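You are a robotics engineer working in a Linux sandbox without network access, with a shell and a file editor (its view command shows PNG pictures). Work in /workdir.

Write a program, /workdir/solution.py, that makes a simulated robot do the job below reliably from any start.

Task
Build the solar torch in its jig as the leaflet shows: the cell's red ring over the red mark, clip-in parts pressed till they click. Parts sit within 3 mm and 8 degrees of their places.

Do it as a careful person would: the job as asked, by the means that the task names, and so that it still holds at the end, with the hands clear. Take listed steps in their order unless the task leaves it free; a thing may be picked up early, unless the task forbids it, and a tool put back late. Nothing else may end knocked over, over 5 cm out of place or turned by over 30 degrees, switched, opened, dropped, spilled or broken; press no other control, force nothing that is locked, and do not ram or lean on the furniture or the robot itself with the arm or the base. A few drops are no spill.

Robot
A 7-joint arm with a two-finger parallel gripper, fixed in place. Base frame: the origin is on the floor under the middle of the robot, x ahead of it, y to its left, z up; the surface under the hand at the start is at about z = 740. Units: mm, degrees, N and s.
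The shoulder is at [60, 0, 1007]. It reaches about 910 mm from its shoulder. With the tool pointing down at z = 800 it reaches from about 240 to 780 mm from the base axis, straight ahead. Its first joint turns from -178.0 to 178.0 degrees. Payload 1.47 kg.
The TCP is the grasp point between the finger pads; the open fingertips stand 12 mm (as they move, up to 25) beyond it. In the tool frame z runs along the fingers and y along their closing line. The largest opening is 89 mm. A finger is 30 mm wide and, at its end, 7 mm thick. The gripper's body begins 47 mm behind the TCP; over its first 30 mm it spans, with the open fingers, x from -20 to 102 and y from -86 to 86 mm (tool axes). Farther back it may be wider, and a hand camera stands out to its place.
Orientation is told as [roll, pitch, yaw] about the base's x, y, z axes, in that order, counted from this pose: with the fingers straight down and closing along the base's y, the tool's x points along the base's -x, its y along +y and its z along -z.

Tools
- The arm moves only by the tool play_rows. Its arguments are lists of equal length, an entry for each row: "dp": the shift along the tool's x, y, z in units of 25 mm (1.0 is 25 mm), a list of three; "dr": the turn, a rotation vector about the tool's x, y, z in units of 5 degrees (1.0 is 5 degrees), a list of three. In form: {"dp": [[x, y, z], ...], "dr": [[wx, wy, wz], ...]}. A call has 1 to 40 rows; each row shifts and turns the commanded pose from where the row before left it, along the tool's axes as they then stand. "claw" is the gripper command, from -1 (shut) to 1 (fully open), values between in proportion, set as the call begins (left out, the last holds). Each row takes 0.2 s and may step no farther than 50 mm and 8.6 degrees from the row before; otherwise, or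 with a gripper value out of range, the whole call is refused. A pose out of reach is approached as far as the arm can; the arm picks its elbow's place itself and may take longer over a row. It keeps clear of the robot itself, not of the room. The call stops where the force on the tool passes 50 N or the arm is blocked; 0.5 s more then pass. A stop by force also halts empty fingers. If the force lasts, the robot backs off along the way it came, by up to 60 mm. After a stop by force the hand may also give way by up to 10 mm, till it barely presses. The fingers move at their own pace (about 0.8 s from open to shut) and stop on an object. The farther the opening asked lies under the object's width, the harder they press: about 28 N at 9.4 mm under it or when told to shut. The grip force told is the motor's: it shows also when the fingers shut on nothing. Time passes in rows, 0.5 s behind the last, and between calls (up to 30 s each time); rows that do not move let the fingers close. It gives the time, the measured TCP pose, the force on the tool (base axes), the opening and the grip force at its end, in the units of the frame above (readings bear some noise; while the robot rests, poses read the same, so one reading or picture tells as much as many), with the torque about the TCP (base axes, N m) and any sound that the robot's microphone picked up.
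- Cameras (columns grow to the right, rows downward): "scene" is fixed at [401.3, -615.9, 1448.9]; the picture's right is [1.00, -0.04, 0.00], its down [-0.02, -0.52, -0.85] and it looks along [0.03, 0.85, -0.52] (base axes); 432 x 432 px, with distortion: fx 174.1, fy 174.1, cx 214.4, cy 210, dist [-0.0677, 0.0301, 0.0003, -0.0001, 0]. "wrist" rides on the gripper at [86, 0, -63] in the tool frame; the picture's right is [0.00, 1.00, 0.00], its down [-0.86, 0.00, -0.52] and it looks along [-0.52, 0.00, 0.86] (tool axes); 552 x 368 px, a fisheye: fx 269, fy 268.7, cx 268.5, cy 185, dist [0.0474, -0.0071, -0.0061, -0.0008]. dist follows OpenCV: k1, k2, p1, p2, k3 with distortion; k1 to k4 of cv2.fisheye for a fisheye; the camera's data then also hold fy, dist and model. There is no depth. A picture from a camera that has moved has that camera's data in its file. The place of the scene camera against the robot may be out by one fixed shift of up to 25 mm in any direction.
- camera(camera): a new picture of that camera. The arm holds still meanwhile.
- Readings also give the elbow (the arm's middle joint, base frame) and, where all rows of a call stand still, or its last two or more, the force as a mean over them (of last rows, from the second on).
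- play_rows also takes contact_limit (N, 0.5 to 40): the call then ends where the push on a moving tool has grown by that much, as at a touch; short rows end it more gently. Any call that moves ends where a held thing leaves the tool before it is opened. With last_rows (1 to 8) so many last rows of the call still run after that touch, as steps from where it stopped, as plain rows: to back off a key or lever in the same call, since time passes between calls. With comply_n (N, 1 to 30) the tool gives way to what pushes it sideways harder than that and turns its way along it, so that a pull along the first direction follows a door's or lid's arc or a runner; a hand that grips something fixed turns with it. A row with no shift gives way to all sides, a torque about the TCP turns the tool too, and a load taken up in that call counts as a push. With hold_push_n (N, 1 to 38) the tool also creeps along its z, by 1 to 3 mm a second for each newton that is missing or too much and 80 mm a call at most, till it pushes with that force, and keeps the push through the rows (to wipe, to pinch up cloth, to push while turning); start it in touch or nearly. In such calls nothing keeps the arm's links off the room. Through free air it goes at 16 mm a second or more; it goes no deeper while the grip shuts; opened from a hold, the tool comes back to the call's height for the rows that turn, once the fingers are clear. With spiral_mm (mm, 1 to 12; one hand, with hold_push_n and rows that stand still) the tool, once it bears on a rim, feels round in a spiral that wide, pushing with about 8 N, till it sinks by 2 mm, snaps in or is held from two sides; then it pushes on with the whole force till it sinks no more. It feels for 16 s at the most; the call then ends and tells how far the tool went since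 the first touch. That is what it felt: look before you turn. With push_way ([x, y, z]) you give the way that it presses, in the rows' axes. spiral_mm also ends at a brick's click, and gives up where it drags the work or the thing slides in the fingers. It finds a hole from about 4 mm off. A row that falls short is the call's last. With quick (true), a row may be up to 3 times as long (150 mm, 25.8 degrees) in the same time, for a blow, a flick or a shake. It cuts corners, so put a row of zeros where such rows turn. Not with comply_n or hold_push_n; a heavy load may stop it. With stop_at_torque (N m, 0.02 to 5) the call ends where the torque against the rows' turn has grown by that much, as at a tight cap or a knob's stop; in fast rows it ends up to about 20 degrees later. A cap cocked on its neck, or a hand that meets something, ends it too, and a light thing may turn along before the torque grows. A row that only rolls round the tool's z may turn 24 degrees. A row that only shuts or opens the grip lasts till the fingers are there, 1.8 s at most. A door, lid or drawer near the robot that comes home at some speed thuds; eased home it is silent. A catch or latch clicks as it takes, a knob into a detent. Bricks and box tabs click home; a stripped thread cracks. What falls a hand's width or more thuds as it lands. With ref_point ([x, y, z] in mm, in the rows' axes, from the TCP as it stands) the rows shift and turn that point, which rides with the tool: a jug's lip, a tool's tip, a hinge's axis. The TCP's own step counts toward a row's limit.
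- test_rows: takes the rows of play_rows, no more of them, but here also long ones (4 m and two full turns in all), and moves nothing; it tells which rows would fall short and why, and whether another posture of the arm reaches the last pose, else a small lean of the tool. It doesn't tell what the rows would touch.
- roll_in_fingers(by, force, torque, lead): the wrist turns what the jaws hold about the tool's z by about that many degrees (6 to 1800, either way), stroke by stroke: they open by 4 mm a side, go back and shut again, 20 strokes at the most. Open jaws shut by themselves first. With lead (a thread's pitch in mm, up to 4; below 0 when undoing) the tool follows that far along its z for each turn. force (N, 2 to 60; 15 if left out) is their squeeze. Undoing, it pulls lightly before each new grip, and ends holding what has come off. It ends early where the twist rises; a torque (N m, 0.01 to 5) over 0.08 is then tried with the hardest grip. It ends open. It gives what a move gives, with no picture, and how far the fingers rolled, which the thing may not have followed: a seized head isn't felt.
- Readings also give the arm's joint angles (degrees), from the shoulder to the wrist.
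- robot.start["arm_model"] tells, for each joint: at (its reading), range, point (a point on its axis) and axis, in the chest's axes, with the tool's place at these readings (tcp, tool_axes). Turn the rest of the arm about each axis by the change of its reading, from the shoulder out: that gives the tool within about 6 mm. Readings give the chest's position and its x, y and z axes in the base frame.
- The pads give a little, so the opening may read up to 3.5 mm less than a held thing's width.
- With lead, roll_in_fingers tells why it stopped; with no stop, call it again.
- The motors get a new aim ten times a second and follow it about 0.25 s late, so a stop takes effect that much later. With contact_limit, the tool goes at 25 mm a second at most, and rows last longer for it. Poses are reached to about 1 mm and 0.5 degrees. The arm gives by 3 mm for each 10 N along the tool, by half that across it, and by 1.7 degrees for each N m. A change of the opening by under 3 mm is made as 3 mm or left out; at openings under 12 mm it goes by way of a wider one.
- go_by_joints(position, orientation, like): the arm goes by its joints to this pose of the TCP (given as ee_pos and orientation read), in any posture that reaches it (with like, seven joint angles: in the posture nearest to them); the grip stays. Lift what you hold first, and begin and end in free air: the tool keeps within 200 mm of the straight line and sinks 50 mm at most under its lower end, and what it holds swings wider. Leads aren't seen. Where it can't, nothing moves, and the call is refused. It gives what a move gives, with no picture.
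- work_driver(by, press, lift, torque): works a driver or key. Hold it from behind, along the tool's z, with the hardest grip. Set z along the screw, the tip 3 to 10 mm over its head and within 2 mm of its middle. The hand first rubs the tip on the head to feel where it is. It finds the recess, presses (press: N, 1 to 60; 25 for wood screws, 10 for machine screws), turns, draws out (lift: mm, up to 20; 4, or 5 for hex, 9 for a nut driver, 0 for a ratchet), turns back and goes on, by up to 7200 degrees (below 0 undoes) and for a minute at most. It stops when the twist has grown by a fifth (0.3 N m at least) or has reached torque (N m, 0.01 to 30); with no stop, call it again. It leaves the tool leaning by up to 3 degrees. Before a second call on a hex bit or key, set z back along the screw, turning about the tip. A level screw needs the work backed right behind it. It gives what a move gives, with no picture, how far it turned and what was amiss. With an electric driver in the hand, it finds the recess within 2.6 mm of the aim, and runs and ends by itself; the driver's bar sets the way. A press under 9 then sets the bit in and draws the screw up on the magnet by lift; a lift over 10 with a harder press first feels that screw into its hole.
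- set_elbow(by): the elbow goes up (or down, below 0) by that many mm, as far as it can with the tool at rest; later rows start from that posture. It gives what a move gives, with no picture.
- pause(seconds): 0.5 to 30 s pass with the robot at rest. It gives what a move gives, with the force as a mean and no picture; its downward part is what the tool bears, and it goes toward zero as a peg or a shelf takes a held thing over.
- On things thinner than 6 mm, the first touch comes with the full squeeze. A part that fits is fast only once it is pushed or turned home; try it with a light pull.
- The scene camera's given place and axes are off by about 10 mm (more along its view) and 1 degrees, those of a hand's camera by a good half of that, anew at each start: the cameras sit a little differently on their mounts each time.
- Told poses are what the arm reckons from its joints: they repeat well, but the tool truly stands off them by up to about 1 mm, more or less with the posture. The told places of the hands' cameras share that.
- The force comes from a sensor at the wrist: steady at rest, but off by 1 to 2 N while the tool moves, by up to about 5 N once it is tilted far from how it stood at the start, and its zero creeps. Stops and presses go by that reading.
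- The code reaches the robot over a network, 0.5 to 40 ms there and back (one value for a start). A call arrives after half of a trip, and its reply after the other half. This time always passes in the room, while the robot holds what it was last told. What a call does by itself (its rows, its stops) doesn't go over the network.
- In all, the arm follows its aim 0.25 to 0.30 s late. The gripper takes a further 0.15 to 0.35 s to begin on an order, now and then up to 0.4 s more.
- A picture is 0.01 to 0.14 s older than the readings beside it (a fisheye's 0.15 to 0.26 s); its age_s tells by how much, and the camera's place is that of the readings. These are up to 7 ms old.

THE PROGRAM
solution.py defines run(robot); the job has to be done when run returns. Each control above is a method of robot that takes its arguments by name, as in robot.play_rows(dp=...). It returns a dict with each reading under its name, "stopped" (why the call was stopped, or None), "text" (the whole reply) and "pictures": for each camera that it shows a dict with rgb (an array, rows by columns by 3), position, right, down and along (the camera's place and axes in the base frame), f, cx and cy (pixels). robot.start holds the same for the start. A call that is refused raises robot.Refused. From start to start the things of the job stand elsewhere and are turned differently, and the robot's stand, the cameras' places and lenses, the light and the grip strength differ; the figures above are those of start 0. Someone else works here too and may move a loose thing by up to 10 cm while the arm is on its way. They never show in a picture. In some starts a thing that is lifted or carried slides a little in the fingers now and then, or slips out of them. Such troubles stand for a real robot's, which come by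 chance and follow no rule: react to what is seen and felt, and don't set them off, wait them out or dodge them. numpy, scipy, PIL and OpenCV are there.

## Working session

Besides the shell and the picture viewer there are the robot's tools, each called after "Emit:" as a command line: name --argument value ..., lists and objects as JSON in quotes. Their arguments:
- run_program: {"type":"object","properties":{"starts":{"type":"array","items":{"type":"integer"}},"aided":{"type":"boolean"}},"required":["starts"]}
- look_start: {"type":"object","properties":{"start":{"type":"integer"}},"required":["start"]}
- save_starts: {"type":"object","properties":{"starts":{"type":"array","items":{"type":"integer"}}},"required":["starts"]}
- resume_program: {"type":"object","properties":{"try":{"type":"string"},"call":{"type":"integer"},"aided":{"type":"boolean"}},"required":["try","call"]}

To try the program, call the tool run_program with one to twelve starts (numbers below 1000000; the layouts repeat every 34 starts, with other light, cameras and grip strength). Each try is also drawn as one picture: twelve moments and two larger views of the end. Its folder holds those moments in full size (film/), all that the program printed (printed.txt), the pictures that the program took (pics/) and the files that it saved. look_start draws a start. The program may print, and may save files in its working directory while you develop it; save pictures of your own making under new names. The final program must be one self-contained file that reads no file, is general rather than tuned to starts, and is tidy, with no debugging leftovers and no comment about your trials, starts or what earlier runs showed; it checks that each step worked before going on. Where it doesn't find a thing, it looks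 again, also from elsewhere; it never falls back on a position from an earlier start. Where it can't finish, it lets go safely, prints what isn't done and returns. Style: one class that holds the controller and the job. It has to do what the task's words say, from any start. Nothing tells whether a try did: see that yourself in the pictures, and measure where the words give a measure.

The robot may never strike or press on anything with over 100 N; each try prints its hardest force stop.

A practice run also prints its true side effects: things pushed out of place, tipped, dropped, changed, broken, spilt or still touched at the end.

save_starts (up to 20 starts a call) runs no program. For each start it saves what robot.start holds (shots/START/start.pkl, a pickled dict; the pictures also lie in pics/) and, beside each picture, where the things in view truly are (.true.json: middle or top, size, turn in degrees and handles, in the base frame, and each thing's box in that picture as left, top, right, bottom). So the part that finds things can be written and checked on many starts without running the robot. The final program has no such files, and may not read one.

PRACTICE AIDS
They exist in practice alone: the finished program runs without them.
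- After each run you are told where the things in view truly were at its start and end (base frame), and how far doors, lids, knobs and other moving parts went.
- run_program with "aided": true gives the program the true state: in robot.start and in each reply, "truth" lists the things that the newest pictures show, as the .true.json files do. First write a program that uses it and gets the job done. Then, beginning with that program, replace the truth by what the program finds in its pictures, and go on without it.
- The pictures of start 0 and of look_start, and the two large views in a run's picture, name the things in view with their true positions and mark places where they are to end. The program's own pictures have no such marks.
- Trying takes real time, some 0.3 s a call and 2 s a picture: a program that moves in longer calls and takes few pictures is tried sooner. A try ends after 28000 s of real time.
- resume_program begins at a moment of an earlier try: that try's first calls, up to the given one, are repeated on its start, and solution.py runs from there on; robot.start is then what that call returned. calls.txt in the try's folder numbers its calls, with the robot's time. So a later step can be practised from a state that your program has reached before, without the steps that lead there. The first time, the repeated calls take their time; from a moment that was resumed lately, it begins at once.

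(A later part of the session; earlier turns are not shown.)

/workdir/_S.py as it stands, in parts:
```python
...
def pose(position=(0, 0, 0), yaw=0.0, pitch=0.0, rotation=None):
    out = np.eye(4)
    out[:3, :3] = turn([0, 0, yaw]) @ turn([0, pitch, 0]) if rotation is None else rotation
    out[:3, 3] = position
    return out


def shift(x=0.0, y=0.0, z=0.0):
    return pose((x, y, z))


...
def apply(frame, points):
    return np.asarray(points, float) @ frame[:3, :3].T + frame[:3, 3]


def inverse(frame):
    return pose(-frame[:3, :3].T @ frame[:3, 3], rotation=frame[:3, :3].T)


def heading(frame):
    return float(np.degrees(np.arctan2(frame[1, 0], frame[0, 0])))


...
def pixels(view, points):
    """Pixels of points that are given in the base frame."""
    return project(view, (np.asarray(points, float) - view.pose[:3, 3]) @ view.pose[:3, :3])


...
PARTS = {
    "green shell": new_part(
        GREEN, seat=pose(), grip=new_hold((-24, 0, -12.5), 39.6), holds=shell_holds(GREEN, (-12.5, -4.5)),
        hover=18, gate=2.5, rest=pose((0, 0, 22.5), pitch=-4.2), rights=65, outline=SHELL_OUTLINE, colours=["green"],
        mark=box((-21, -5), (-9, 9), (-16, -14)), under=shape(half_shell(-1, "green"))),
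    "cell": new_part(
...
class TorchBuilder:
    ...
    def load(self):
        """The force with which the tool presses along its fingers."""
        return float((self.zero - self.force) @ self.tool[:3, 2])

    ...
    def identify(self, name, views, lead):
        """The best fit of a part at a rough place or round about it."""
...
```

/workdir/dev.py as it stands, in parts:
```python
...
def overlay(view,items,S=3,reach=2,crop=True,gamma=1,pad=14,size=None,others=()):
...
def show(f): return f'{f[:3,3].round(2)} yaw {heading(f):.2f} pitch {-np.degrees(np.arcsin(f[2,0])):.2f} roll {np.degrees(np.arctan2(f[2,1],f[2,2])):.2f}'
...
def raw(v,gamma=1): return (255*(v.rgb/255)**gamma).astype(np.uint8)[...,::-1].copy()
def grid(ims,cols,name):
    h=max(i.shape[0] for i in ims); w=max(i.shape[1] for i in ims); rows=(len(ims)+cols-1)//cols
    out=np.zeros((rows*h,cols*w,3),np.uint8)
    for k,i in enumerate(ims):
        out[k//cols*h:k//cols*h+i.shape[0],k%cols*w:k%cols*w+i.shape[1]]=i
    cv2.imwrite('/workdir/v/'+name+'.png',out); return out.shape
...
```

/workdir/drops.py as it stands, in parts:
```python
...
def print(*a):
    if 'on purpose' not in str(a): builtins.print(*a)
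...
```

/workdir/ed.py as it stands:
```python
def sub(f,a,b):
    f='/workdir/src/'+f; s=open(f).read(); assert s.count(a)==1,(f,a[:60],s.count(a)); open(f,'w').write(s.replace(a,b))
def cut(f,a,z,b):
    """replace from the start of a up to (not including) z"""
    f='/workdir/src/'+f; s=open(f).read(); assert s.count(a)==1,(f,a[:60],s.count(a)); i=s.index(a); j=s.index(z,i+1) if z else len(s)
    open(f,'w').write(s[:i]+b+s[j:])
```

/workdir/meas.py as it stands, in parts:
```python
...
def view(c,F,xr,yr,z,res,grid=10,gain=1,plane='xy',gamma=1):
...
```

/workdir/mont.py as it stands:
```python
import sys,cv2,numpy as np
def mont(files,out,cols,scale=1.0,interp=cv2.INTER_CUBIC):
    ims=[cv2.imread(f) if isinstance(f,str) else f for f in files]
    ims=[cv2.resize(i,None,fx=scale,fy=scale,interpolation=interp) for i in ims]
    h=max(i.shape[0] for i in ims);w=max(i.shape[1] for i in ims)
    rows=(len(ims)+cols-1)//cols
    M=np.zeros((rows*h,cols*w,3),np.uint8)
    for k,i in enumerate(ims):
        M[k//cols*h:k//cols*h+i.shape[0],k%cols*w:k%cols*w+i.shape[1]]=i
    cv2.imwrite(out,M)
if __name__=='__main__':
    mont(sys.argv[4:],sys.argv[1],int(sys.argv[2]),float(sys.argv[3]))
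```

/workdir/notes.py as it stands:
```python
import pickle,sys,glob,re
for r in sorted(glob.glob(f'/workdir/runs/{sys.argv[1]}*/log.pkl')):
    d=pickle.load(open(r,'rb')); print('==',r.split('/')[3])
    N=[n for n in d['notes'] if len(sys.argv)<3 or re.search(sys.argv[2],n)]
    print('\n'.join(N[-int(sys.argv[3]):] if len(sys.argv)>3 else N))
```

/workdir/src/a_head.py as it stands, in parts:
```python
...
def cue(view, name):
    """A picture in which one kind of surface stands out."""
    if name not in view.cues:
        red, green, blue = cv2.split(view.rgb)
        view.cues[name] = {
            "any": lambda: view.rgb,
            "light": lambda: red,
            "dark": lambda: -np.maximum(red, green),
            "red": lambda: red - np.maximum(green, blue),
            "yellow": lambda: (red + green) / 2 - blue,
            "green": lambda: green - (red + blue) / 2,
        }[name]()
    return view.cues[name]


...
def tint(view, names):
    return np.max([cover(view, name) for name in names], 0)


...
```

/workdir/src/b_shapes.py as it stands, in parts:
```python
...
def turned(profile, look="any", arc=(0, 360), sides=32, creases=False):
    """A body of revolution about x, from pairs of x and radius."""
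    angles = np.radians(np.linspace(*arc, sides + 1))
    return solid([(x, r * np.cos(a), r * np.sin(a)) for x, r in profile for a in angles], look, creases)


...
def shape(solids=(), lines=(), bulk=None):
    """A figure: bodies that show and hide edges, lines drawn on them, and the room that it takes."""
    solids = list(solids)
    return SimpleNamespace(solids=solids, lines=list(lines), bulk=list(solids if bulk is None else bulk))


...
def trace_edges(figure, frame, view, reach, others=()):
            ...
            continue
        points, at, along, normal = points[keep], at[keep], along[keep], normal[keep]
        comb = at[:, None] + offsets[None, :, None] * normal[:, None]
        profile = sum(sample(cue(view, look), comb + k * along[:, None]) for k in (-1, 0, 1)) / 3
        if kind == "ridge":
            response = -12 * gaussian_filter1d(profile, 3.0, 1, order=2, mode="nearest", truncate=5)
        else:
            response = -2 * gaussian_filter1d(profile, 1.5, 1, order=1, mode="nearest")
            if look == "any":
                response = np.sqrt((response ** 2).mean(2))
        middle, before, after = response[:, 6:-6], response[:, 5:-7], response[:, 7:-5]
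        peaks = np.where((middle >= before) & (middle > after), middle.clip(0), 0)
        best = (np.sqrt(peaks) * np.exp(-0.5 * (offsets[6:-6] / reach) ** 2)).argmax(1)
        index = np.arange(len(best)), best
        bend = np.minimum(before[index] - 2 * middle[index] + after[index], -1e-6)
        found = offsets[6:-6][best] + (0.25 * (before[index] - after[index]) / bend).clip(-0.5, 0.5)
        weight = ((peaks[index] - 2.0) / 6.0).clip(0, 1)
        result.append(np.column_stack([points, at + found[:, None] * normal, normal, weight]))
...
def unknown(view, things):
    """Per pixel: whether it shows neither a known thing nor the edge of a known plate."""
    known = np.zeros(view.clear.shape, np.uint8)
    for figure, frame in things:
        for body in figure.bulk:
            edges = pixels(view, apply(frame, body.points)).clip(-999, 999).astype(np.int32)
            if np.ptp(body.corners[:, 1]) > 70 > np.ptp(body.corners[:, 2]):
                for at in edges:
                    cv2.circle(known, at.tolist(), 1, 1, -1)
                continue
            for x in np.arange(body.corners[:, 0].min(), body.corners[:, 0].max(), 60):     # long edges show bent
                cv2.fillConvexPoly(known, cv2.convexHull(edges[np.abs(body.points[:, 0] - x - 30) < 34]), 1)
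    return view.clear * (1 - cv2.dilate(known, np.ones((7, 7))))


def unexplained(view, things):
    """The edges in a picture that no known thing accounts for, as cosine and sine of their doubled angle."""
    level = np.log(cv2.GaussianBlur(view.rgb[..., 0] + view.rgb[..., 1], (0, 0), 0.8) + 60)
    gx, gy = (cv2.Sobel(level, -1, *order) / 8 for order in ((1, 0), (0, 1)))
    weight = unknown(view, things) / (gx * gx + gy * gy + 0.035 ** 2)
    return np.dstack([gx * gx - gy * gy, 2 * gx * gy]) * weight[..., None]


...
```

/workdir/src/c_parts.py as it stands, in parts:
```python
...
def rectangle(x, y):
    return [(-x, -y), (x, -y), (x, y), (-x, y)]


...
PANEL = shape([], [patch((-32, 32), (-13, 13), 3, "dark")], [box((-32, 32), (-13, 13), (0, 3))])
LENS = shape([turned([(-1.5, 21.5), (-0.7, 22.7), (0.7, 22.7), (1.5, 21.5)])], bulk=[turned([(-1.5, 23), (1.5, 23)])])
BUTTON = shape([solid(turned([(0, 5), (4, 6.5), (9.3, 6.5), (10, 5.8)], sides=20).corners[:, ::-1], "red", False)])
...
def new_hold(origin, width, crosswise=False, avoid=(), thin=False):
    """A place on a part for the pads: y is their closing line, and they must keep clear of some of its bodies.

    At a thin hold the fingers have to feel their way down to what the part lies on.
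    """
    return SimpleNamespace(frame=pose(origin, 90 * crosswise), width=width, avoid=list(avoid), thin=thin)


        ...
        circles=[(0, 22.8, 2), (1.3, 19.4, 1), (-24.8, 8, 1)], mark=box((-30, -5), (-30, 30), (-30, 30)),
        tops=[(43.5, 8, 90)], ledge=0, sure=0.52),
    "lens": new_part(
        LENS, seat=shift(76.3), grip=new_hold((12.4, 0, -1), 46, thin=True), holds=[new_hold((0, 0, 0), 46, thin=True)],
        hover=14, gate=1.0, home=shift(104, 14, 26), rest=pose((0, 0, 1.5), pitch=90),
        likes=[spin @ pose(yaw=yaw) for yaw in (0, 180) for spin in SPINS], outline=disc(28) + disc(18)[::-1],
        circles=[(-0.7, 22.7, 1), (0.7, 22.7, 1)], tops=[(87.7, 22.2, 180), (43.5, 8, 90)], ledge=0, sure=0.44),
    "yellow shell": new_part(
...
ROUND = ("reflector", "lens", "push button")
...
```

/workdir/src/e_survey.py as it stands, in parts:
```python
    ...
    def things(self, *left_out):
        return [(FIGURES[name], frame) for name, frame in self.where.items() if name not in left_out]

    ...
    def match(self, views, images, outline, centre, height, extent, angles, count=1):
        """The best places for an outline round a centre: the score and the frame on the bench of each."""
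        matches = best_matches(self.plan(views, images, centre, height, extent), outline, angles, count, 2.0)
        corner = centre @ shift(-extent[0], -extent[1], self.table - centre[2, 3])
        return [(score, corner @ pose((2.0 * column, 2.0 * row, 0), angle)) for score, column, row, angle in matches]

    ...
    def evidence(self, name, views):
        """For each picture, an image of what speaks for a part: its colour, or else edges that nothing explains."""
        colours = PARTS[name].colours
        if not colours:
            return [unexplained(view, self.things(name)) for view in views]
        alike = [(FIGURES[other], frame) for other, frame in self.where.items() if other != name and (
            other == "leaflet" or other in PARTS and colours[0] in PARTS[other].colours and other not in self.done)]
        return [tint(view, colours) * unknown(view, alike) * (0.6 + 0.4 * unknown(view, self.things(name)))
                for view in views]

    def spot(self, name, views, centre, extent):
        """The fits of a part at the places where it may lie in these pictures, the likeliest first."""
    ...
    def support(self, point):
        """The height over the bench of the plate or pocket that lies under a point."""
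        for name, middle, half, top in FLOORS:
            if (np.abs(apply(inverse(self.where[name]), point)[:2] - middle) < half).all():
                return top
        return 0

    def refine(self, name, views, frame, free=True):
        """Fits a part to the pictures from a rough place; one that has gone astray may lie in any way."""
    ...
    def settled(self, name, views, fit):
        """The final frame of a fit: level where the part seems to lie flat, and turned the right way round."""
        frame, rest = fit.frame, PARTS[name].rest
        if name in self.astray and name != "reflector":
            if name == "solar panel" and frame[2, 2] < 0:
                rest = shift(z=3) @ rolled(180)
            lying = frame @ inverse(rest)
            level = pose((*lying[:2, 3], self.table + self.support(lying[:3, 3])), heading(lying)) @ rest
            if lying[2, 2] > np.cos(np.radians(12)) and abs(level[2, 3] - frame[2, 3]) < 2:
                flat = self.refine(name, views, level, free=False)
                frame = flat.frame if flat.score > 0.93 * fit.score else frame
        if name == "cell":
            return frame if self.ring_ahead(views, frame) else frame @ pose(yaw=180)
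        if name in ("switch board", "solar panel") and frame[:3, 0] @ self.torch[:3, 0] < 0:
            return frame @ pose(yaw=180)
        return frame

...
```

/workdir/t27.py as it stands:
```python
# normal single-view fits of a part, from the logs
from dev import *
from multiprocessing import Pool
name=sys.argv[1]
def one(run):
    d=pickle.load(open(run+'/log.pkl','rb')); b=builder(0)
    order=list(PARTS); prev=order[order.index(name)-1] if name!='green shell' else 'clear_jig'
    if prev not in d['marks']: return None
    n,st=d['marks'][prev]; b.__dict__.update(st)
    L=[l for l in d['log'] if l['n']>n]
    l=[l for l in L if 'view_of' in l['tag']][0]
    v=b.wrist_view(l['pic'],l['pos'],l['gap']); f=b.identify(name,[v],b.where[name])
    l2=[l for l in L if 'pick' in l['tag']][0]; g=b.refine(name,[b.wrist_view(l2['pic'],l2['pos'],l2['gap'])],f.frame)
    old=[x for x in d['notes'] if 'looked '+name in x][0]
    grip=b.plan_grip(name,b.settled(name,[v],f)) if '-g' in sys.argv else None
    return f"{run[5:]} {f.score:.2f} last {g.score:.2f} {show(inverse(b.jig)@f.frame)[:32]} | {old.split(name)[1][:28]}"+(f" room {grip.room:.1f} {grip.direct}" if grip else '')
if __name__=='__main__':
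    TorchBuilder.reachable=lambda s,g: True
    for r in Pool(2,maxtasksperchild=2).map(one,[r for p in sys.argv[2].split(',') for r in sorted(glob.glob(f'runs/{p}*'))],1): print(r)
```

```bash
cd /workdir && cat st.py | head -40; python3 notes.py 054 'lowered|top lens|grip lens' | grep -A3 'grip lens' | head -60
```

```text
import pickle,glob,re,sys,collections
from dev import *
S=collections.defaultdict(list)
for pre in sys.argv[2:]:
  for r in sorted(glob.glob(f'runs/{pre}*/log.pkl')):
    d=pickle.load(open(r,'rb')); T={t[0]:t[3] for t in d['trace']}; name=None; tz=d['state']['table']+40; o=''
    for n in d['notes']:
        w=n.split()
        if w[1]=='grip': name=' '.join(w[2:4]) if w[3][0].isalpha() else w[2]; S[name].append('\n'+r.split('/')[1][:3]+'_'+r.split('start')[1].split('/')[0].ljust(2))
        if w[1]=='held': S[name].append(f' h[{w[2][1:]} {w[4]} {w[6]} {w[8]}|{w[10][1:]} {w[12]} {w[14]} {w[16]}]')
        if w[1]=='lowered':
            t=T[int(w[0])]; S[name].append(f" ({w[4][1:]},{w[5]},{w[6]} t{t['ee_pos'][2]-tip_depth(t['finger_gap'])-tz:.1f})")
        if w[1]=='top': S[name].append(' T'+w[-3])
        if w[1]=='!!': S[name].append(' !!')
for k in sys.argv[1].split(','): print(k,''.join(S[k]))
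225 grip lens 2.5 0.2 True 46 58 (12.4 0.0 19.8 y-180.0 p-0.0 r180.0) 0
246 lowered 0 0 (0.1 0.1 7.7 y0.2 p-0.0 r-0.3) 4.1 None
253 lowered 1 0 (1.3 0.3 4.0 y0.1 p-0.2 r0.4) 0.3 None
263 top lens 0.0 0.0 0
--
208 grip lens 2.5 0.2 True 46 58 (12.4 0.0 19.8 y180.0 p-0.0 r180.0) 0
232 grip lens 2.5 0.2 True 46 58 (12.4 -0.0 22.7 y-180.0 p-0.0 r180.0) 0
256 lowered 0 0 (0.1 0.0 4.7 y-0.1 p-0.1 r-0.1) 0.2 None
263 top lens -0.1 -0.1 0
267 top lens -0.4 -0.4 0
--
190 grip lens 2.5 0.2 True 46 58 (12.4 0.0 19.8 y180.0 p-0.0 r180.0) 0
209 lowered 0 0 (0.3 -0.1 7.4 y0.2 p0.0 r0.1) 4.0 None
216 lowered 1 0 (0.5 0.0 7.4 y0.1 p0.0 r0.1) 4.0 None
223 lowered -1 0 (-1.5 0.9 7.5 y0.1 p0.0 r0.0) 4.1 None
--
185 grip lens 2.5 0.2 True 46 58 (12.4 0.0 19.8 y-180.0 p-0.0 r180.0) 0
205 lowered 0 0 (-0.7 0.5 7.8 y-0.4 p0.2 r-0.3) 4.2 None
213 lowered 1 0 (0.9 0.0 3.3 y0.0 p-0.1 r0.1) -0.2 None
220 top lens -0.1 -0.1 0
--
340 grip lens 2.5 0.2 True 46 58 (12.4 0.0 19.8 y180.0 p-0.0 r180.0) 0
358 lowered 0 0 (0.3 -0.3 4.2 y0.2 p0.2 r0.0) -0.0 None
368 top lens -0.1 -0.1 0
374 top lens -0.6 -0.6 0
--
185 grip lens 2.5 0.2 True 46 58 (12.4 0.0 19.8 y-180.0 p-0.0 r180.0) 0
201 lowered 0 0 (0.2 0.2 2.8 y0.2 p0.3 r-0.1) -0.1 None
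209 top lens -0.3 -0.3 0
213 top lens -0.6 -0.6 0
--
188 grip lens 2.5 0.2 True 46 58 (12.4 0.0 19.8 y-180.0 p-0.0 r180.0) 0
202 lowered 0 0 (0.4 0.7 3.4 y-0.0 p-0.2 r0.0) 0.1 None
209 top lens -0.0 -0.0 0
213 top lens -0.7 -0.7 0
--
217 grip lens 2.5 0.5 True 46 58 (12.8 1.5 19.8 y180.0 p-1.1 r-176.0) 4
236 lowered 0 0 (0.4 -0.7 3.6 y0.2 p-0.1 r-0.1) 0.0 None
243 top lens 0.1 0.1 0
247 top lens -0.4 -0.4 0
--
182 grip lens 2.5 0.2 True 46 58 (12.4 0.0 19.8 y-180.0 p-0.0 r180.0) 0
199 lowered 0 0 (0.0 0.3 4.2 y0.2 p-0.1 r0.0) 0.4 None
209 top lens -0.1 -0.1 0
213 top lens -0.1 -0.1 0
--
206 grip lens 2.5 0.2 True 46 58 (12.4 0.0 19.8 y180.0 p-0.0 r180.0) 0
223 lowered 0 0 (-0.2 -1.1 5.8 y0.1 p0.0 r0.1) 2.3 None
230 lowered 1 0 (1.0 0.2 3.8 y0.1 p-0.1 r0.2) 0.4 None
237 top lens -0.3 -0.3 0
```

```bash
cd /workdir && cat > t28.py <<'EOF'
import re
from dev import *
rows=[]
for pre in ('049','050','051','052','054'):
  for r in sorted(glob.glob(f'runs/{pre}*/log.pkl')):
    d=pickle.load(open(r,'rb')); N=d['notes']; name=None
    if 'reflector' not in d['marks'] or 'lens' not in d['marks']: continue
    n0,st=d['marks']['reflector']; n1=d['marks']['lens'][0]; torch=st['torch']
    for n in N:
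        w=n.split()
        if not n0<int(w[0])<=n1: continue
        if w[1]=='grip': name=w[2]; g=n
        if w[1]=='lowered' and name=='lens':
            x,y,z=float(w[4][1:]),float(w[5]),float(w[6]); rows.append((x,y,float(w[10]),r[5:-8]))
rows.sort()
for lo in np.arange(-3,3.5,.4):
    R=[r for r in rows if lo<=r[0]<lo+.4]
    if R: print('%.1f'%lo,len(R),' '.join('%.1f'%r[2] for r in R))
EOF
python3 t28.py; python3 - <<'EOF'
import pickle
d=pickle.load(open('/workdir/runs/054_start165/log.pkl','rb'))
l=[l for l in d['log'] if 'check_held' in l['tag']][-4]
print(l['tag'],l['n']); 
for t in l['truth']: print(t)
EOF
```

```text
-1.8 1 4.1
-1.0 2 -0.2 4.2
-0.6 5 0.0 0.1 5.1 0.4 4.0
-0.2 18 2.3 4.7 0.3 0.2 -0.1 0.0 0.1 0.4 -0.0 0.1 -0.3 0.2 0.2 0.3 4.1 0.1 0.4 0.0
0.2 17 -0.1 -0.1 0.1 3.6 0.1 4.0 -0.0 0.2 4.0 0.0 0.1 0.0 -0.2 0.1 0.3 4.0 -0.1
0.6 4 0.3 0.1 -0.2 0.2
1.0 3 0.4 0.0 0.3
1.4 1 -0.2
1.8 1 0.0
check_held/look 197
{'name': 'green torch shell', 'centre': [608.0, 27.0, 768.0], 'size': [166.0, 54.0, 30.0], 'yaw': -90.0, 'tilt': 0, 'foot_top_z': [753.0, 783.0]}
{'name': 'switch board', 'centre': [608.0, 12.0, 786.0], 'size': [31.0, 27.0, 14.0], 'yaw': -90.0, 'tilt': 0, 'foot_top_z': [779.0, 793.0]}
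{'name': 'reflector cup', 'centre': [608.0, -30.0, 780.0], 'size': [27.0, 46.0, 46.0], 'yaw': -90.0, 'tilt': 97, 'foot_top_z': [754.0, 805.0]}
{'name': 'torch lens', 'centre': [608.0, -47.0, 818.0], 'size': [3.0, 46.0, 46.0], 'yaw': 90.0, 'tilt': 5, 'foot_top_z': [794.0, 843.0]}
{'name': 'torch cell', 'centre': [608.0, 67.0, 774.0], 'size': [65.0, 18.0, 18.0], 'yaw': -90.0, 'tilt': 12, 'foot_top_z': [763.0, 785.0]}
{'name': 'yellow torch shell', 'centre': [688.0, -155.0, 753.0], 'size': [166.0, 54.0, 26.0], 'yaw': -10.0, 'tilt': 0, 'foot_top_z': [740.0, 766.0]}
{'name': 'narrow solar panel', 'centre': [770.0, 103.0, 764.0], 'size': [64.0, 26.0, 3.0], 'yaw': -90.0, 'tilt': 0, 'foot_top_z': [762.0, 765.0]}
{'name': 'torch parts holder', 'centre': [747.0, 28.0, 759.0], 'size': [240.0, 90.0, 38.0], 'yaw': -90.0, 'tilt': 0, 'foot_top_z': [740.0, 779.0]}
{'name': 'blue terminal block', 'centre': [602.0, -279.0, 755.0], 'size': [20.0, 13.0, 22.0], 'yaw': -90.0, 'tilt': 0, 'foot_top_z': [744.0, 766.0]}
{'name': 'relay', 'centre': [657.0, -279.0, 761.0], 'size': [29.0, 13.0, 26.0], 'yaw': -90.0, 'tilt': 0, 'foot_top_z': [747.0, 774.0]}
{'name': 'capacitor', 'centre': [712.0, -279.0, 765.0], 'size': [18.0, 18.0, 34.0], 'yaw': -90.0, 'tilt': 0, 'foot_top_z': [747.0, 782.0]}
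{'name': 'yellow fuse', 'centre': [602.0, -329.0, 755.0], 'size': [19.0, 5.0, 19.0], 'yaw': -90.0, 'tilt': 0, 'foot_top_z': [745.0, 764.0]}
{'name': 'grey terminal block', 'centre': [657.0, -329.0, 755.0], 'size': [20.0, 13.0, 22.0], 'yaw': -90.0, 'tilt': 0, 'foot_top_z': [744.0, 766.0]}
{'name': 'component holder', 'centre': [657.0, -329.0, 746.0], 'size': [152.0, 156.0, 12.0], 'yaw': -90.0, 'tilt': 0, 'foot_top_z': [740.0, 752.0]}
{'name': 'torch leaflet', 'centre': [907.0, -97.0, 873.0], 'size': [420.0, 193.0, 265.0], 'yaw': -90.0, 'tilt': 0, 'foot_top_z': [740.0, 1005.0]}
{'name': 'capacitor', 'centre': [712.0, -329.0, 765.0], 'size': [18.0, 18.0, 34.0], 'yaw': 90.0, 'tilt': 0, 'foot_top_z': [747.0, 782.0]}
```

```bash
cd /workdir && cat > t29.py <<'EOF'
import re
from dev import *
rows=[]
for pre in ('049','050','051','052','054'):
  for r in sorted(glob.glob(f'runs/{pre}*/log.pkl')):
    d=pickle.load(open(r,'rb')); N=d['notes']; name=None
    if 'reflector' not in d['marks'] or 'lens' not in d['marks']: continue
    n0,st=d['marks']['reflector']; n1=d['marks']['lens'][0]; torch=st['torch']; X=torch[:3,0]
    L=[l for l in d['log'] if n0<l['n']<=n1]
    T=lambda l,n:[np.array(t['centre']) for t in l['truth'] if t['name']==n]
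    H=[l for l in L if 'check_held' in l['tag']]
    V=[l for l in L if 'view_of' in l['tag']][0]
    lk=[n for n in N if 'looked lens' in n][0].split(); bel=apply(st['jig'],[float(lk[4][1:]),float(lk[5]),26])
    P=[l for l in L if 'pick' in l['tag']][0]
    if len([n for n in N if 'grip lens' in n])>1: continue
    l=H[0]
    if not T(l,'torch lens') or not T(l,'green torch shell'): continue
    hx=st['where']['holder'][:3,0]
    rows.append(((T(l,'torch lens')[0]-l['pos'])@X,(T(l,'green torch shell')[0]-torch[:3,3])@X,(T(V,'torch lens')[0]-bel)@hx,(T(V,'torch lens')[0]-P['pos'])@hx,(T(L[-1],'torch lens')[0]-T(L[-1],'green torch shell')[0])@X,(T(L[-1],'reflector cup')[0]-T(L[-1],'green torch shell')[0])@X))
R=np.array(rows); print(len(R),R.mean(0),R.std(0))
EOF
python3 t29.py
```

```text
40 [-12.75   0.86   0.71   5.11  75.85  57.3 ] [ 0.95  0.45  0.61 11.72  0.53  0.56]
```

```bash
cd /workdir && cat > /tmp/e1.py <<'EOF'
from ed import *
sub('c_parts.py','LENS, seat=shift(76.3), grip=new_hold((12.4, 0, -1), 46, thin=True)','LENS, seat=shift(77.9), grip=new_hold((11.4, 0, -1), 46, thin=True)')
EOF
PYTHONPATH=. python3 /tmp/e1.py; time python3 bench.py lens
```

```text
lens_055_176_336 poor s0.23 e16.4 tilt 4/99 at [ 99 157  22] far 25
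lens_055_176_486 ASTRAY s0.31 e82.3 tilt 20/90 at [132 229  38] far 7
lens {'ok': 23, 'none': 25, 'misled': 3, 'led': 6, 'poor': 1, 'ASTRAY': 1} ok scores [0.51 0.56 0.61 0.72] 3.2s
real	1m37.085s
user	3m1.909s
sys	0m8.563s
```

```bash
cd /workdir && cat > t30.py <<'EOF'
# t30.py CASE... : the views of a bench case round the true place
from bench import *
ims=[]
for c in sys.argv[1:]:
    e,b,V=load(f'bench/{c}.pkl'); T=e['truth']; p=np.array(T['centre'])+[0,0,b.table-740]
    print(c,T,'jig',apply(inverse(b.jig),p).round(),'holder',apply(inverse(b.where['holder']),p).round(), 'lead',show(inverse(b.jig)@e['lead']))
    fit=b.identify(e['name'],V,e['lead']); spec=PARTS[e['name']]; F=fit.frame; print('  fit',round(fit.score,2),round(fit.share,2),show(inverse(b.jig)@F))
    fig=spec.under if F[2,2]<0 and spec.under else spec.figure
    for v in V:
        u=pixels(v,p).astype(int); im=overlay(v,[(fig,F)],3,crop=False,gamma=.8); r=66
        im=cv2.copyMakeBorder(im,600,600,600,600,0); ims.append(im[600+3*(u[1]-r):600+3*(u[1]+r),600+3*(u[0]-r):600+3*(u[0]+r)])
grid(ims,3,'a')
EOF
python3 t30.py lens_055_176_486 lens_055_176_336
```

```text
lens_055_176_486 {'name': 'torch lens', 'centre': [719.0, -112.0, 756.0], 'size': [3.0, 46.0, 46.0], 'yaw': -60.0, 'tilt': 90, 'foot_top_z': [754.0, 757.0]} jig [ 90. 162.  16.] holder [92. 20. 16.] lead [ 90.3 155.   14.9] yaw -129.70 pitch -83.20 roll 0.00
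  fit 0.31 0.44 [131.65 228.98  38.09] yaw -34.75 pitch -19.99 roll 0.00
lens_055_176_336 {'name': 'torch lens', 'centre': [707.0, -107.0, 759.0], 'size': [3.0, 46.0, 46.0], 'yaw': 87.0, 'tilt': 99, 'foot_top_z': [753.0, 765.0]} jig [ 85. 150.  19.] holder [88.  8. 19.] lead [ 98.09 128.86   1.5 ] yaw 89.85 pitch 90.00 roll 0.00
  fit 0.23 0.27 [ 99.39 156.5   21.6 ] yaw -5.12 pitch 4.11 roll 0.00
```

View /workdir/v/a.png

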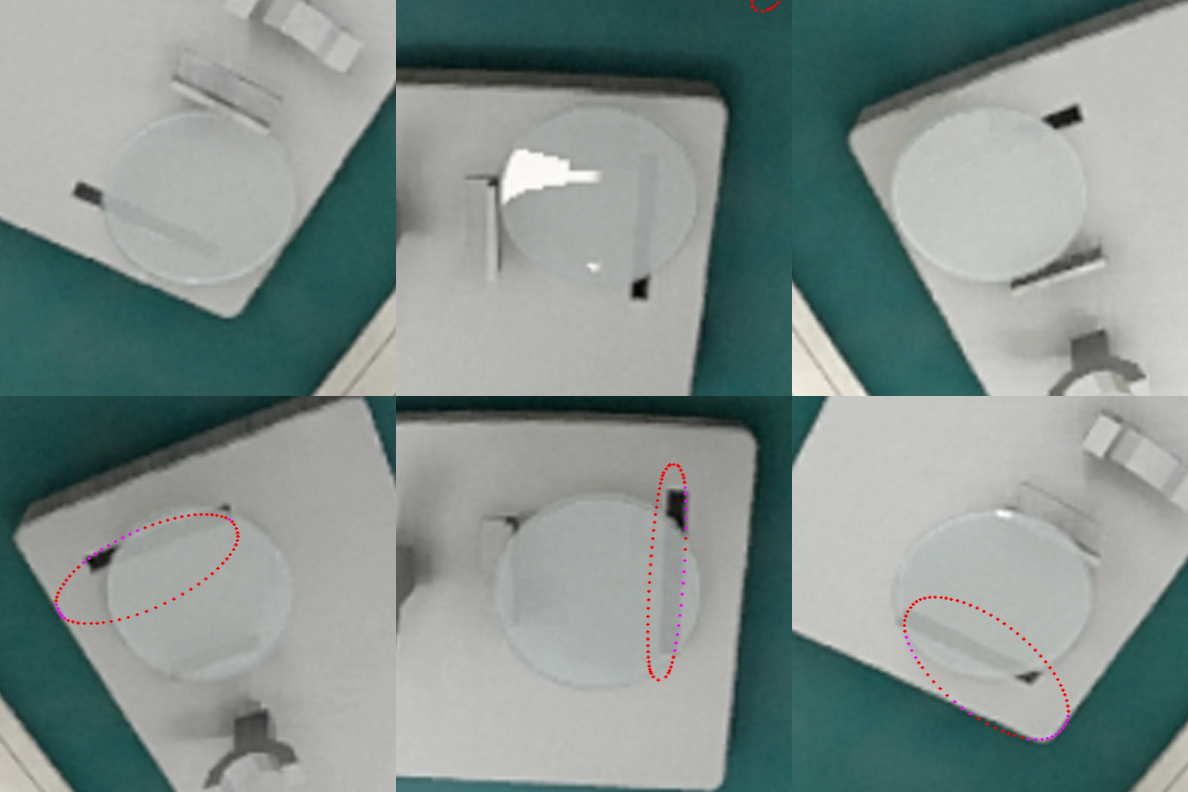

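```bash
cd /workdir && cat > t31.py <<'EOF'
from bench import *
ims=[]
for f in sorted(glob.glob('bench/lens*')):
    e,b,V=load(f); T=e['truth']
    if not T or e['far']>25: continue
    p=np.array(T['centre'])+[0,0,b.table-740]; h=apply(inverse(b.where['holder']),p); j=apply(inverse(b.jig),p)
    on=(abs(h[0])<120 and abs(h[1])<45) or (abs(j[0])<107 and abs(j[1])<40)
    if not on: continue
    print(f[6:],T['tilt'],h.round(),j.round())
    for v in V[:2]:
        u=pixels(v,p).astype(int); r=55
        g=cv2.GaussianBlur(v.rgb,(0,0),.8)+10; c=np.log((g[...,1]+g[...,2])/2/g[...,0]); 
        a=cv2.copyMakeBorder(c,200,200,200,200,0)[200+u[1]-r:200+u[1]+r,200+u[0]-r:200+u[0]+r]
        m=np.median(a[abs(a)<.15]); im=((a-m)*1500+128).clip(0,255).astype(np.uint8)
        ims.append(cv2.resize(np.dstack([im]*3),(165,165)))
        ims.append(cv2.resize(cv2.copyMakeBorder(raw(v),200,200,200,200,0)[200+u[1]-r:200+u[1]+r,200+u[0]-r:200+u[0]+r],(165,165)))
grid(ims[:48],8,'a')
EOF
python3 t31.py
```

```text
lens_033_28_350.pkl 25 [  87. -150.   40.] [77.  0. 40.]
lens_033_4_335.pkl 46 [  76. -145.   48.] [78. -1. 48.]
lens_037_45_350.pkl 5 [104.  12.  26.] [128. 174.  26.]
lens_054_158_226.pkl 9 [103.  12.  26.] [103. 144.  26.]
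lens_055_170_462.pkl 176 [105.  13.  26.] [116. 142.  26.]
lens_055_170_514.pkl 172 [  80. -133.   44.] [75. -0. 44.]
lens_055_173_597.pkl 4 [104.  11.  26.] [118. 115.  26.]
lens_055_173_642.pkl 13 [  64. -104.   40.] [75.  1. 40.]
lens_055_176_336.pkl 99 [88.  8. 19.] [ 85. 150.  19.]
lens_055_176_397.pkl 90 [94. 15. 16.] [ 91. 157.  16.]
lens_055_176_486.pkl 90 [92. 20. 16.] [ 90. 162.  16.]
lens_055_176_732.pkl 30 [105.  13.  26.] [102. 154.  26.]
lens_055_176_774.pkl 38 [  85. -140.   43.] [75.  2. 43.]
lens_055_179_651.pkl 83 [106.  12.  26.] [107. 136.  26.]
lens_055_182_464.pkl 90 [ 74. -34.  16.] [ 74. 106.  16.]
lens_055_182_571.pkl 83 [102.  12.  26.] [102. 152.  26.]
```

View /workdir/v/a.png

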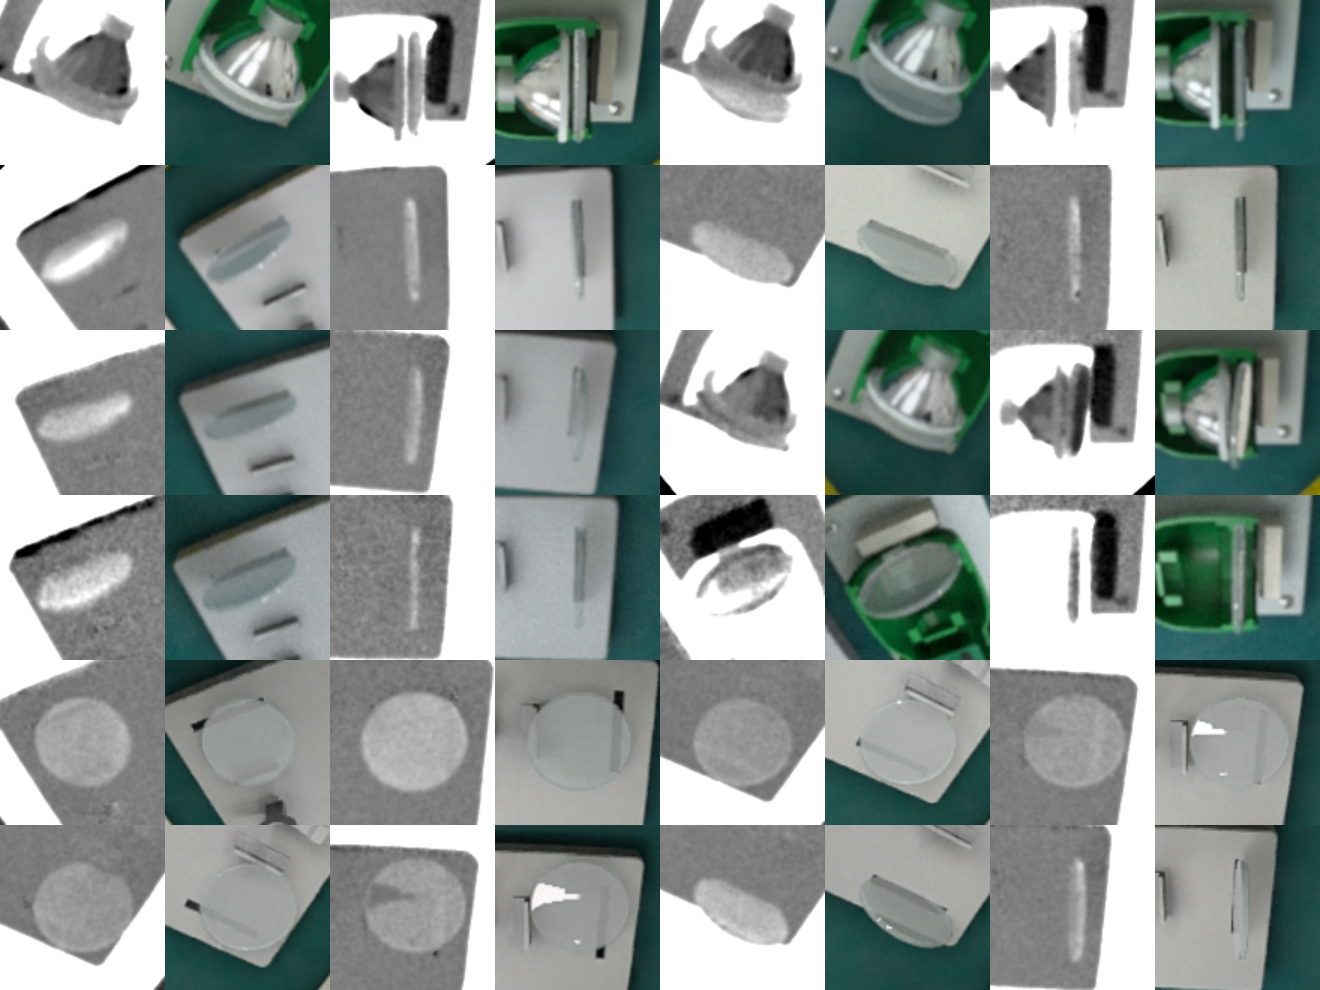

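```bash
cd /workdir && cat > /tmp/e1.py <<'EOF'
from ed import *
sub('a_head.py','''            "light": lambda: red,
''','''            "cool": lambda: cv2.GaussianBlur((green + blue) / 2 - red, (0, 0), 1.0).clip(-28, 28),
            "glass": lambda: np.dstack([1.15 * view.rgb, 7 * cue(view, "cool")]),
            "light": lambda: red,
''')
sub('b_shapes.py','''            if look == "any":
                response''','''            if response.ndim == 3:
                response''')
sub('b_shapes.py','''def unexplained(view, things):
    """The edges in a picture that no known thing accounts for, as cosine and sine of their doubled angle."""
    level = np.log(cv2.GaussianBlur(view.rgb[..., 0] + view.rgb[..., 1], (0, 0), 0.8) + 60)
''','''def unexplained(view, things, glass):
    """The edges in a picture that no known thing accounts for, as cosine and sine of their doubled angle.

    Glass shows on a pale plate only by its cool tint.
    """
    level = np.log(cv2.GaussianBlur(view.rgb[..., 0] + view.rgb[..., 1], (0, 0), 0.8) + 60)
    level -= glass * cue(view, "cool") / 50
''')
sub('e_survey.py','unexplained(view, self.things(name)) for view','unexplained(view, self.things(name), name == "lens") for view')
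sub('c_parts.py','''LENS = shape([turned([(-1.5, 21.5), (-0.7, 22.7), (0.7, 22.7), (1.5, 21.5)])], bulk=[turned([(-1.5, 23), (1.5, 23)])])''',
'''LENS = shape([turned([(-1.5, 21.5), (-0.7, 22.7), (0.7, 22.7), (1.5, 21.5)], "glass")],
             bulk=[turned([(-1.5, 23), (1.5, 23)])])''')
EOF
PYTHONPATH=. python3 /tmp/e1.py; time python3 bench.py lens -v | awk '{print}' | grep -v ' none '; python3 t27.py lens 054
```

```text
lens_033_28_350 ok s0.74 e1.0 tilt 1/25 at [77 -1 40] far 3
lens_033_4_335 ok s0.68 e1.2 tilt 3/46 at [78  0 49] far 4
lens_033_8_336 led s0.60 e1.1 tilt 0/116 at [ 71 222  22] far 122
lens_037_35_325 led s0.93 e0.6 tilt 60/115 at [84 87 12] far 25
lens_037_35_331 ok s0.93 e0.7 tilt 60/115 at [84 87 12] far 1
lens_037_37_545 led s0.94 e0.3 tilt 65/115 at [144 104  11] far 78
lens_037_43_907 ok s0.96 e0.7 tilt 76/79 at [96 53  7] far 16
lens_037_45_350 ok s0.67 e2.5 tilt 2/5 at [128 175  24] far 12
lens_054_158_226 ok s0.77 e0.8 tilt 0/9 at [104 144  26] far 0
lens_055_170_412 led s0.82 e1.3 tilt 62/114 at [138 138  12] far 37
lens_055_170_418 ok s0.78 e0.8 tilt 62/114 at [137 138  12] far 1
lens_055_170_462 ok s0.68 e0.1 tilt 5/176 at [116 142  26] far 2
lens_055_170_514 ok s0.63 e2.1 tilt 5/172 at [77  0 43] far 1
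lens_055_173_591 led s0.68 e0.5 tilt 1/4 at [118 115  26] far 48
lens_055_173_597 ok s0.78 e0.9 tilt 3/4 at [118 115  25] far 2
lens_055_173_642 ok s0.66 e0.3 tilt 3/13 at [75  1 40] far 1
lens_055_176_336 poor s0.22 e17.4 tilt 1/99 at [100 157  21] far 25
lens_055_176_397 ok s0.80 e1.7 tilt 82/90 at [ 91 156  15] far 9
lens_055_176_409 led s0.65 e1.0 tilt 86/90 at [ 91 156  16] far 81
lens_055_176_486 ok s0.63 e1.6 tilt 85/90 at [ 90 162  17] far 7
lens_055_176_534 misled s0.32 e97.4 tilt 1/90 at [141 244  24] far 81
lens_055_176_650 ok s0.99 e0.7 tilt 90/90 at [   0 -112    2] far 0
lens_055_176_732 ok s0.76 e0.9 tilt 5/30 at [102 154  26] far 2
lens_055_176_774 ok s0.80 e0.9 tilt 2/38 at [75  1 44] far 1
lens_055_179_402 ok s0.92 e0.7 tilt 80/99 at [93 58 12] far 11
lens_055_179_518 ok s1.00 e0.5 tilt 90/90 at [  -4 -112    1] far 3
lens_055_179_603 led s0.87 e1.5 tilt 64/87 at [129 136  11] far 27
lens_055_179_609 ok s0.87 e1.4 tilt 64/87 at [129 136  11] far 2
lens_055_179_651 ok s0.76 e1.8 tilt 3/83 at [106 136  24] far 2
lens_055_182_464 ok s0.64 e0.4 tilt 86/90 at [ 74 106  16] far 25
lens_055_182_571 ok s0.76 e2.1 tilt 3/83 at [102 153  24] far 3
lens_055_185_773 ok s0.98 e0.6 tilt 78/79 at [97 58  6] far 13
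lens_055_185_838 ok s0.97 e1.2 tilt 90/90 at [96 63  2] far 6
lens {'ok': 24, 'none': 26, 'led': 7, 'poor': 1, 'misled': 1} ok scores [0.63 0.63 0.64 0.78] 3.5s
054_start145 0.87 last 0.72 [106.26 134.73  26.  ] yaw 5.68  |  0.62 (105.3 134.7 26.0 y5.7
054_start158 0.90 last 0.89 [104.25 143.79  26.  ] yaw 1.58  |  0.62 (103.3 143.7 26.0 y1.6
054_start162 0.82 last 0.68 [167.86 180.35  26.  ] yaw 0.51  |  0.53 (166.8 180.6 26.0 y0.5
054_start163 0.79 last 0.78 [114.29 134.6   26.  ] yaw 3.97  |  0.64 (113.3 134.8 26.0 y4.0
054_start164 0.83 last 0.64 [101.45 162.14  26.  ] yaw -3.22 |  0.61 (100.5 162.6 26.0 y-3.
054_start165 0.77 last 0.68 [103.91 152.45  26.  ] yaw 0.08  |  0.65 (103.0 153.1 26.0 y0.1
054_start166 0.86 last 0.73 [103.86 152.56  26.  ] yaw 0.02  |  0.58 (102.9 152.8 26.0 y0.0
054_start167 0.80 last 0.73 [151.56 182.8   26.  ] yaw 7.08  |  0.61 (150.5 182.9 26.0 y7.1
054_start168 0.80 last 0.77 [103.7  152.29  26.  ] yaw 0.02  |  0.55 (102.7 152.5 26.0 y0.0
054_start169 0.78 last 0.80 [103.79 152.45  26.  ] yaw 0.01  |  0.62 (102.8 152.8 26.0 y0.0
real	1m45.243s
user	3m17.229s
sys	0m9.434s
```

```bash
cd /workdir && cat > /tmp/e1.py <<'EOF'
from ed import *
sub('c_parts.py','ledge=0, sure=0.44),','ledge=0, sure=0.52),')
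cut('e_survey.py','''            level = pose((*lying[:2, 3], self.table + self.support(lying[:3, 3]))''','''        if name == "cell":
            return frame if self.ring''','''            floor = max(self.support(apply(lying, (x, y, 0))) for x, y in rectangle(6, 6))
            level = pose((*lying[:2, 3], self.table + floor), heading(lying)) @ rest
            if lying[2, 2] > np.cos(np.radians(11)) and abs(level[2, 3] - frame[2, 3]) < 2.2:
                frame = self.refine(name, views, level, free=False).frame
''')
EOF
PYTHONPATH=. python3 /tmp/e1.py; cat > t32.py <<'EOF'
from bench import *
e,b,V=load(f'bench/{sys.argv[1]}.pkl'); name=e['name']; spec=PARTS[name]; T=e['truth']; p=np.array(T['centre'])+[0,0,b.table-740]
print('truth',apply(inverse(b.jig),p).round(),T['tilt'],T['yaw']-heading(b.jig))
fields=b.evidence(name,V); images=fields if spec.colours else [np.linalg.norm(f,axis=2) for f in fields]
c=pose(e['lead'][:3,3]); angles=[0] if name in ROUND else range(0,180,4)
for s,f in b.match(V,images,spec.outline,c,14,(150,150),angles,8): print(round(s,2),apply(inverse(b.jig),f[:3,3]).round())
for f in b.spot(name,V,c,(150,150)): print('fit',round(f.score,2),round(f.share,2),round(f.rank,2),show(inverse(b.jig)@f.frame))
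ims=[cv2.resize((np.dstack([i]*3)*255).clip(0,255).astype(np.uint8),None,fx=.8,fy=.8) for i in images]+[cv2.resize(raw(v),None,fx=.8,fy=.8) for v in V]
grid(ims,3,'a')
EOF
python3 t32.py lens_055_176_336
```

```text
truth [ 85. 150.  19.] 99 176.85261348469987
0.13 [164. 253.   0.]
0.12 [-22.  49.   0.]
0.11 [-16.  11.   0.]
0.1 [126. 255.   0.]
0.08 [-20. 163.   0.]
0.05 [162. 215.   0.]
0.04 [52. 51.  0.]
0.04 [82.  9.  0.]
```

View /workdir/v/a.png

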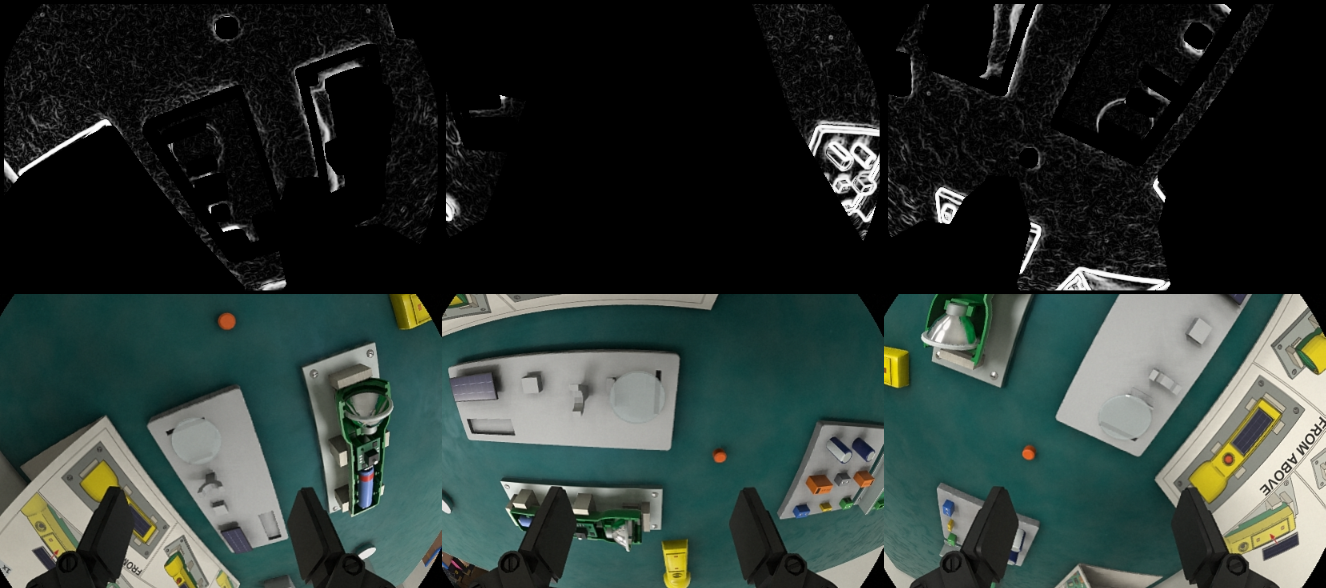

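```bash
cd /workdir && cat > /tmp/e1.py <<'EOF'
from ed import *
cut('b_shapes.py','''            edges = pixels(view, apply(frame, body.points)).clip(-999, 999)''','''    return view.clear * (1 - cv2.dilate(known''','''            points = body.points[apply(inverse(view.pose) @ frame, body.points)[:, 2] > 0]
            edges = pixels(view, apply(frame, points)).astype(np.int32)
            if np.ptp(body.corners[:, 1]) > 70 > np.ptp(body.corners[:, 2]):
                for at in edges:
                    cv2.circle(known, at.tolist(), 1, 1, -1)
                continue
            for x in np.unique((points[:, 0] - body.corners[:, 0].min()) // 60):      # long edges show bent
                near = np.abs(points[:, 0] - body.corners[:, 0].min() - 60 * x - 30) < 34
                cv2.fillConvexPoly(known, cv2.convexHull(edges[near]), 1)
''')
sub('b_shapes.py','cue(view, "cool") / 50','cue(view, "cool") / 36')
EOF
PYTHONPATH=. python3 /tmp/e1.py; python3 t32.py lens_055_176_336
```

```text
truth [ 85. 150.  19.] 99 176.85261348469987
0.13 [126. 239.   0.]
0.13 [164. 251.   0.]
0.13 [-22. 163.   0.]
0.13 [-22.  49.   0.]
0.11 [-16.  11.   0.]
0.08 [50. 53.  0.]
0.07 [56. 15.  0.]
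0.06 [158. 213.   0.]
fit 0.2 0.27 0.12 [-32.46 160.57  29.06] yaw -9.64 pitch 44.91 roll 0.00
```

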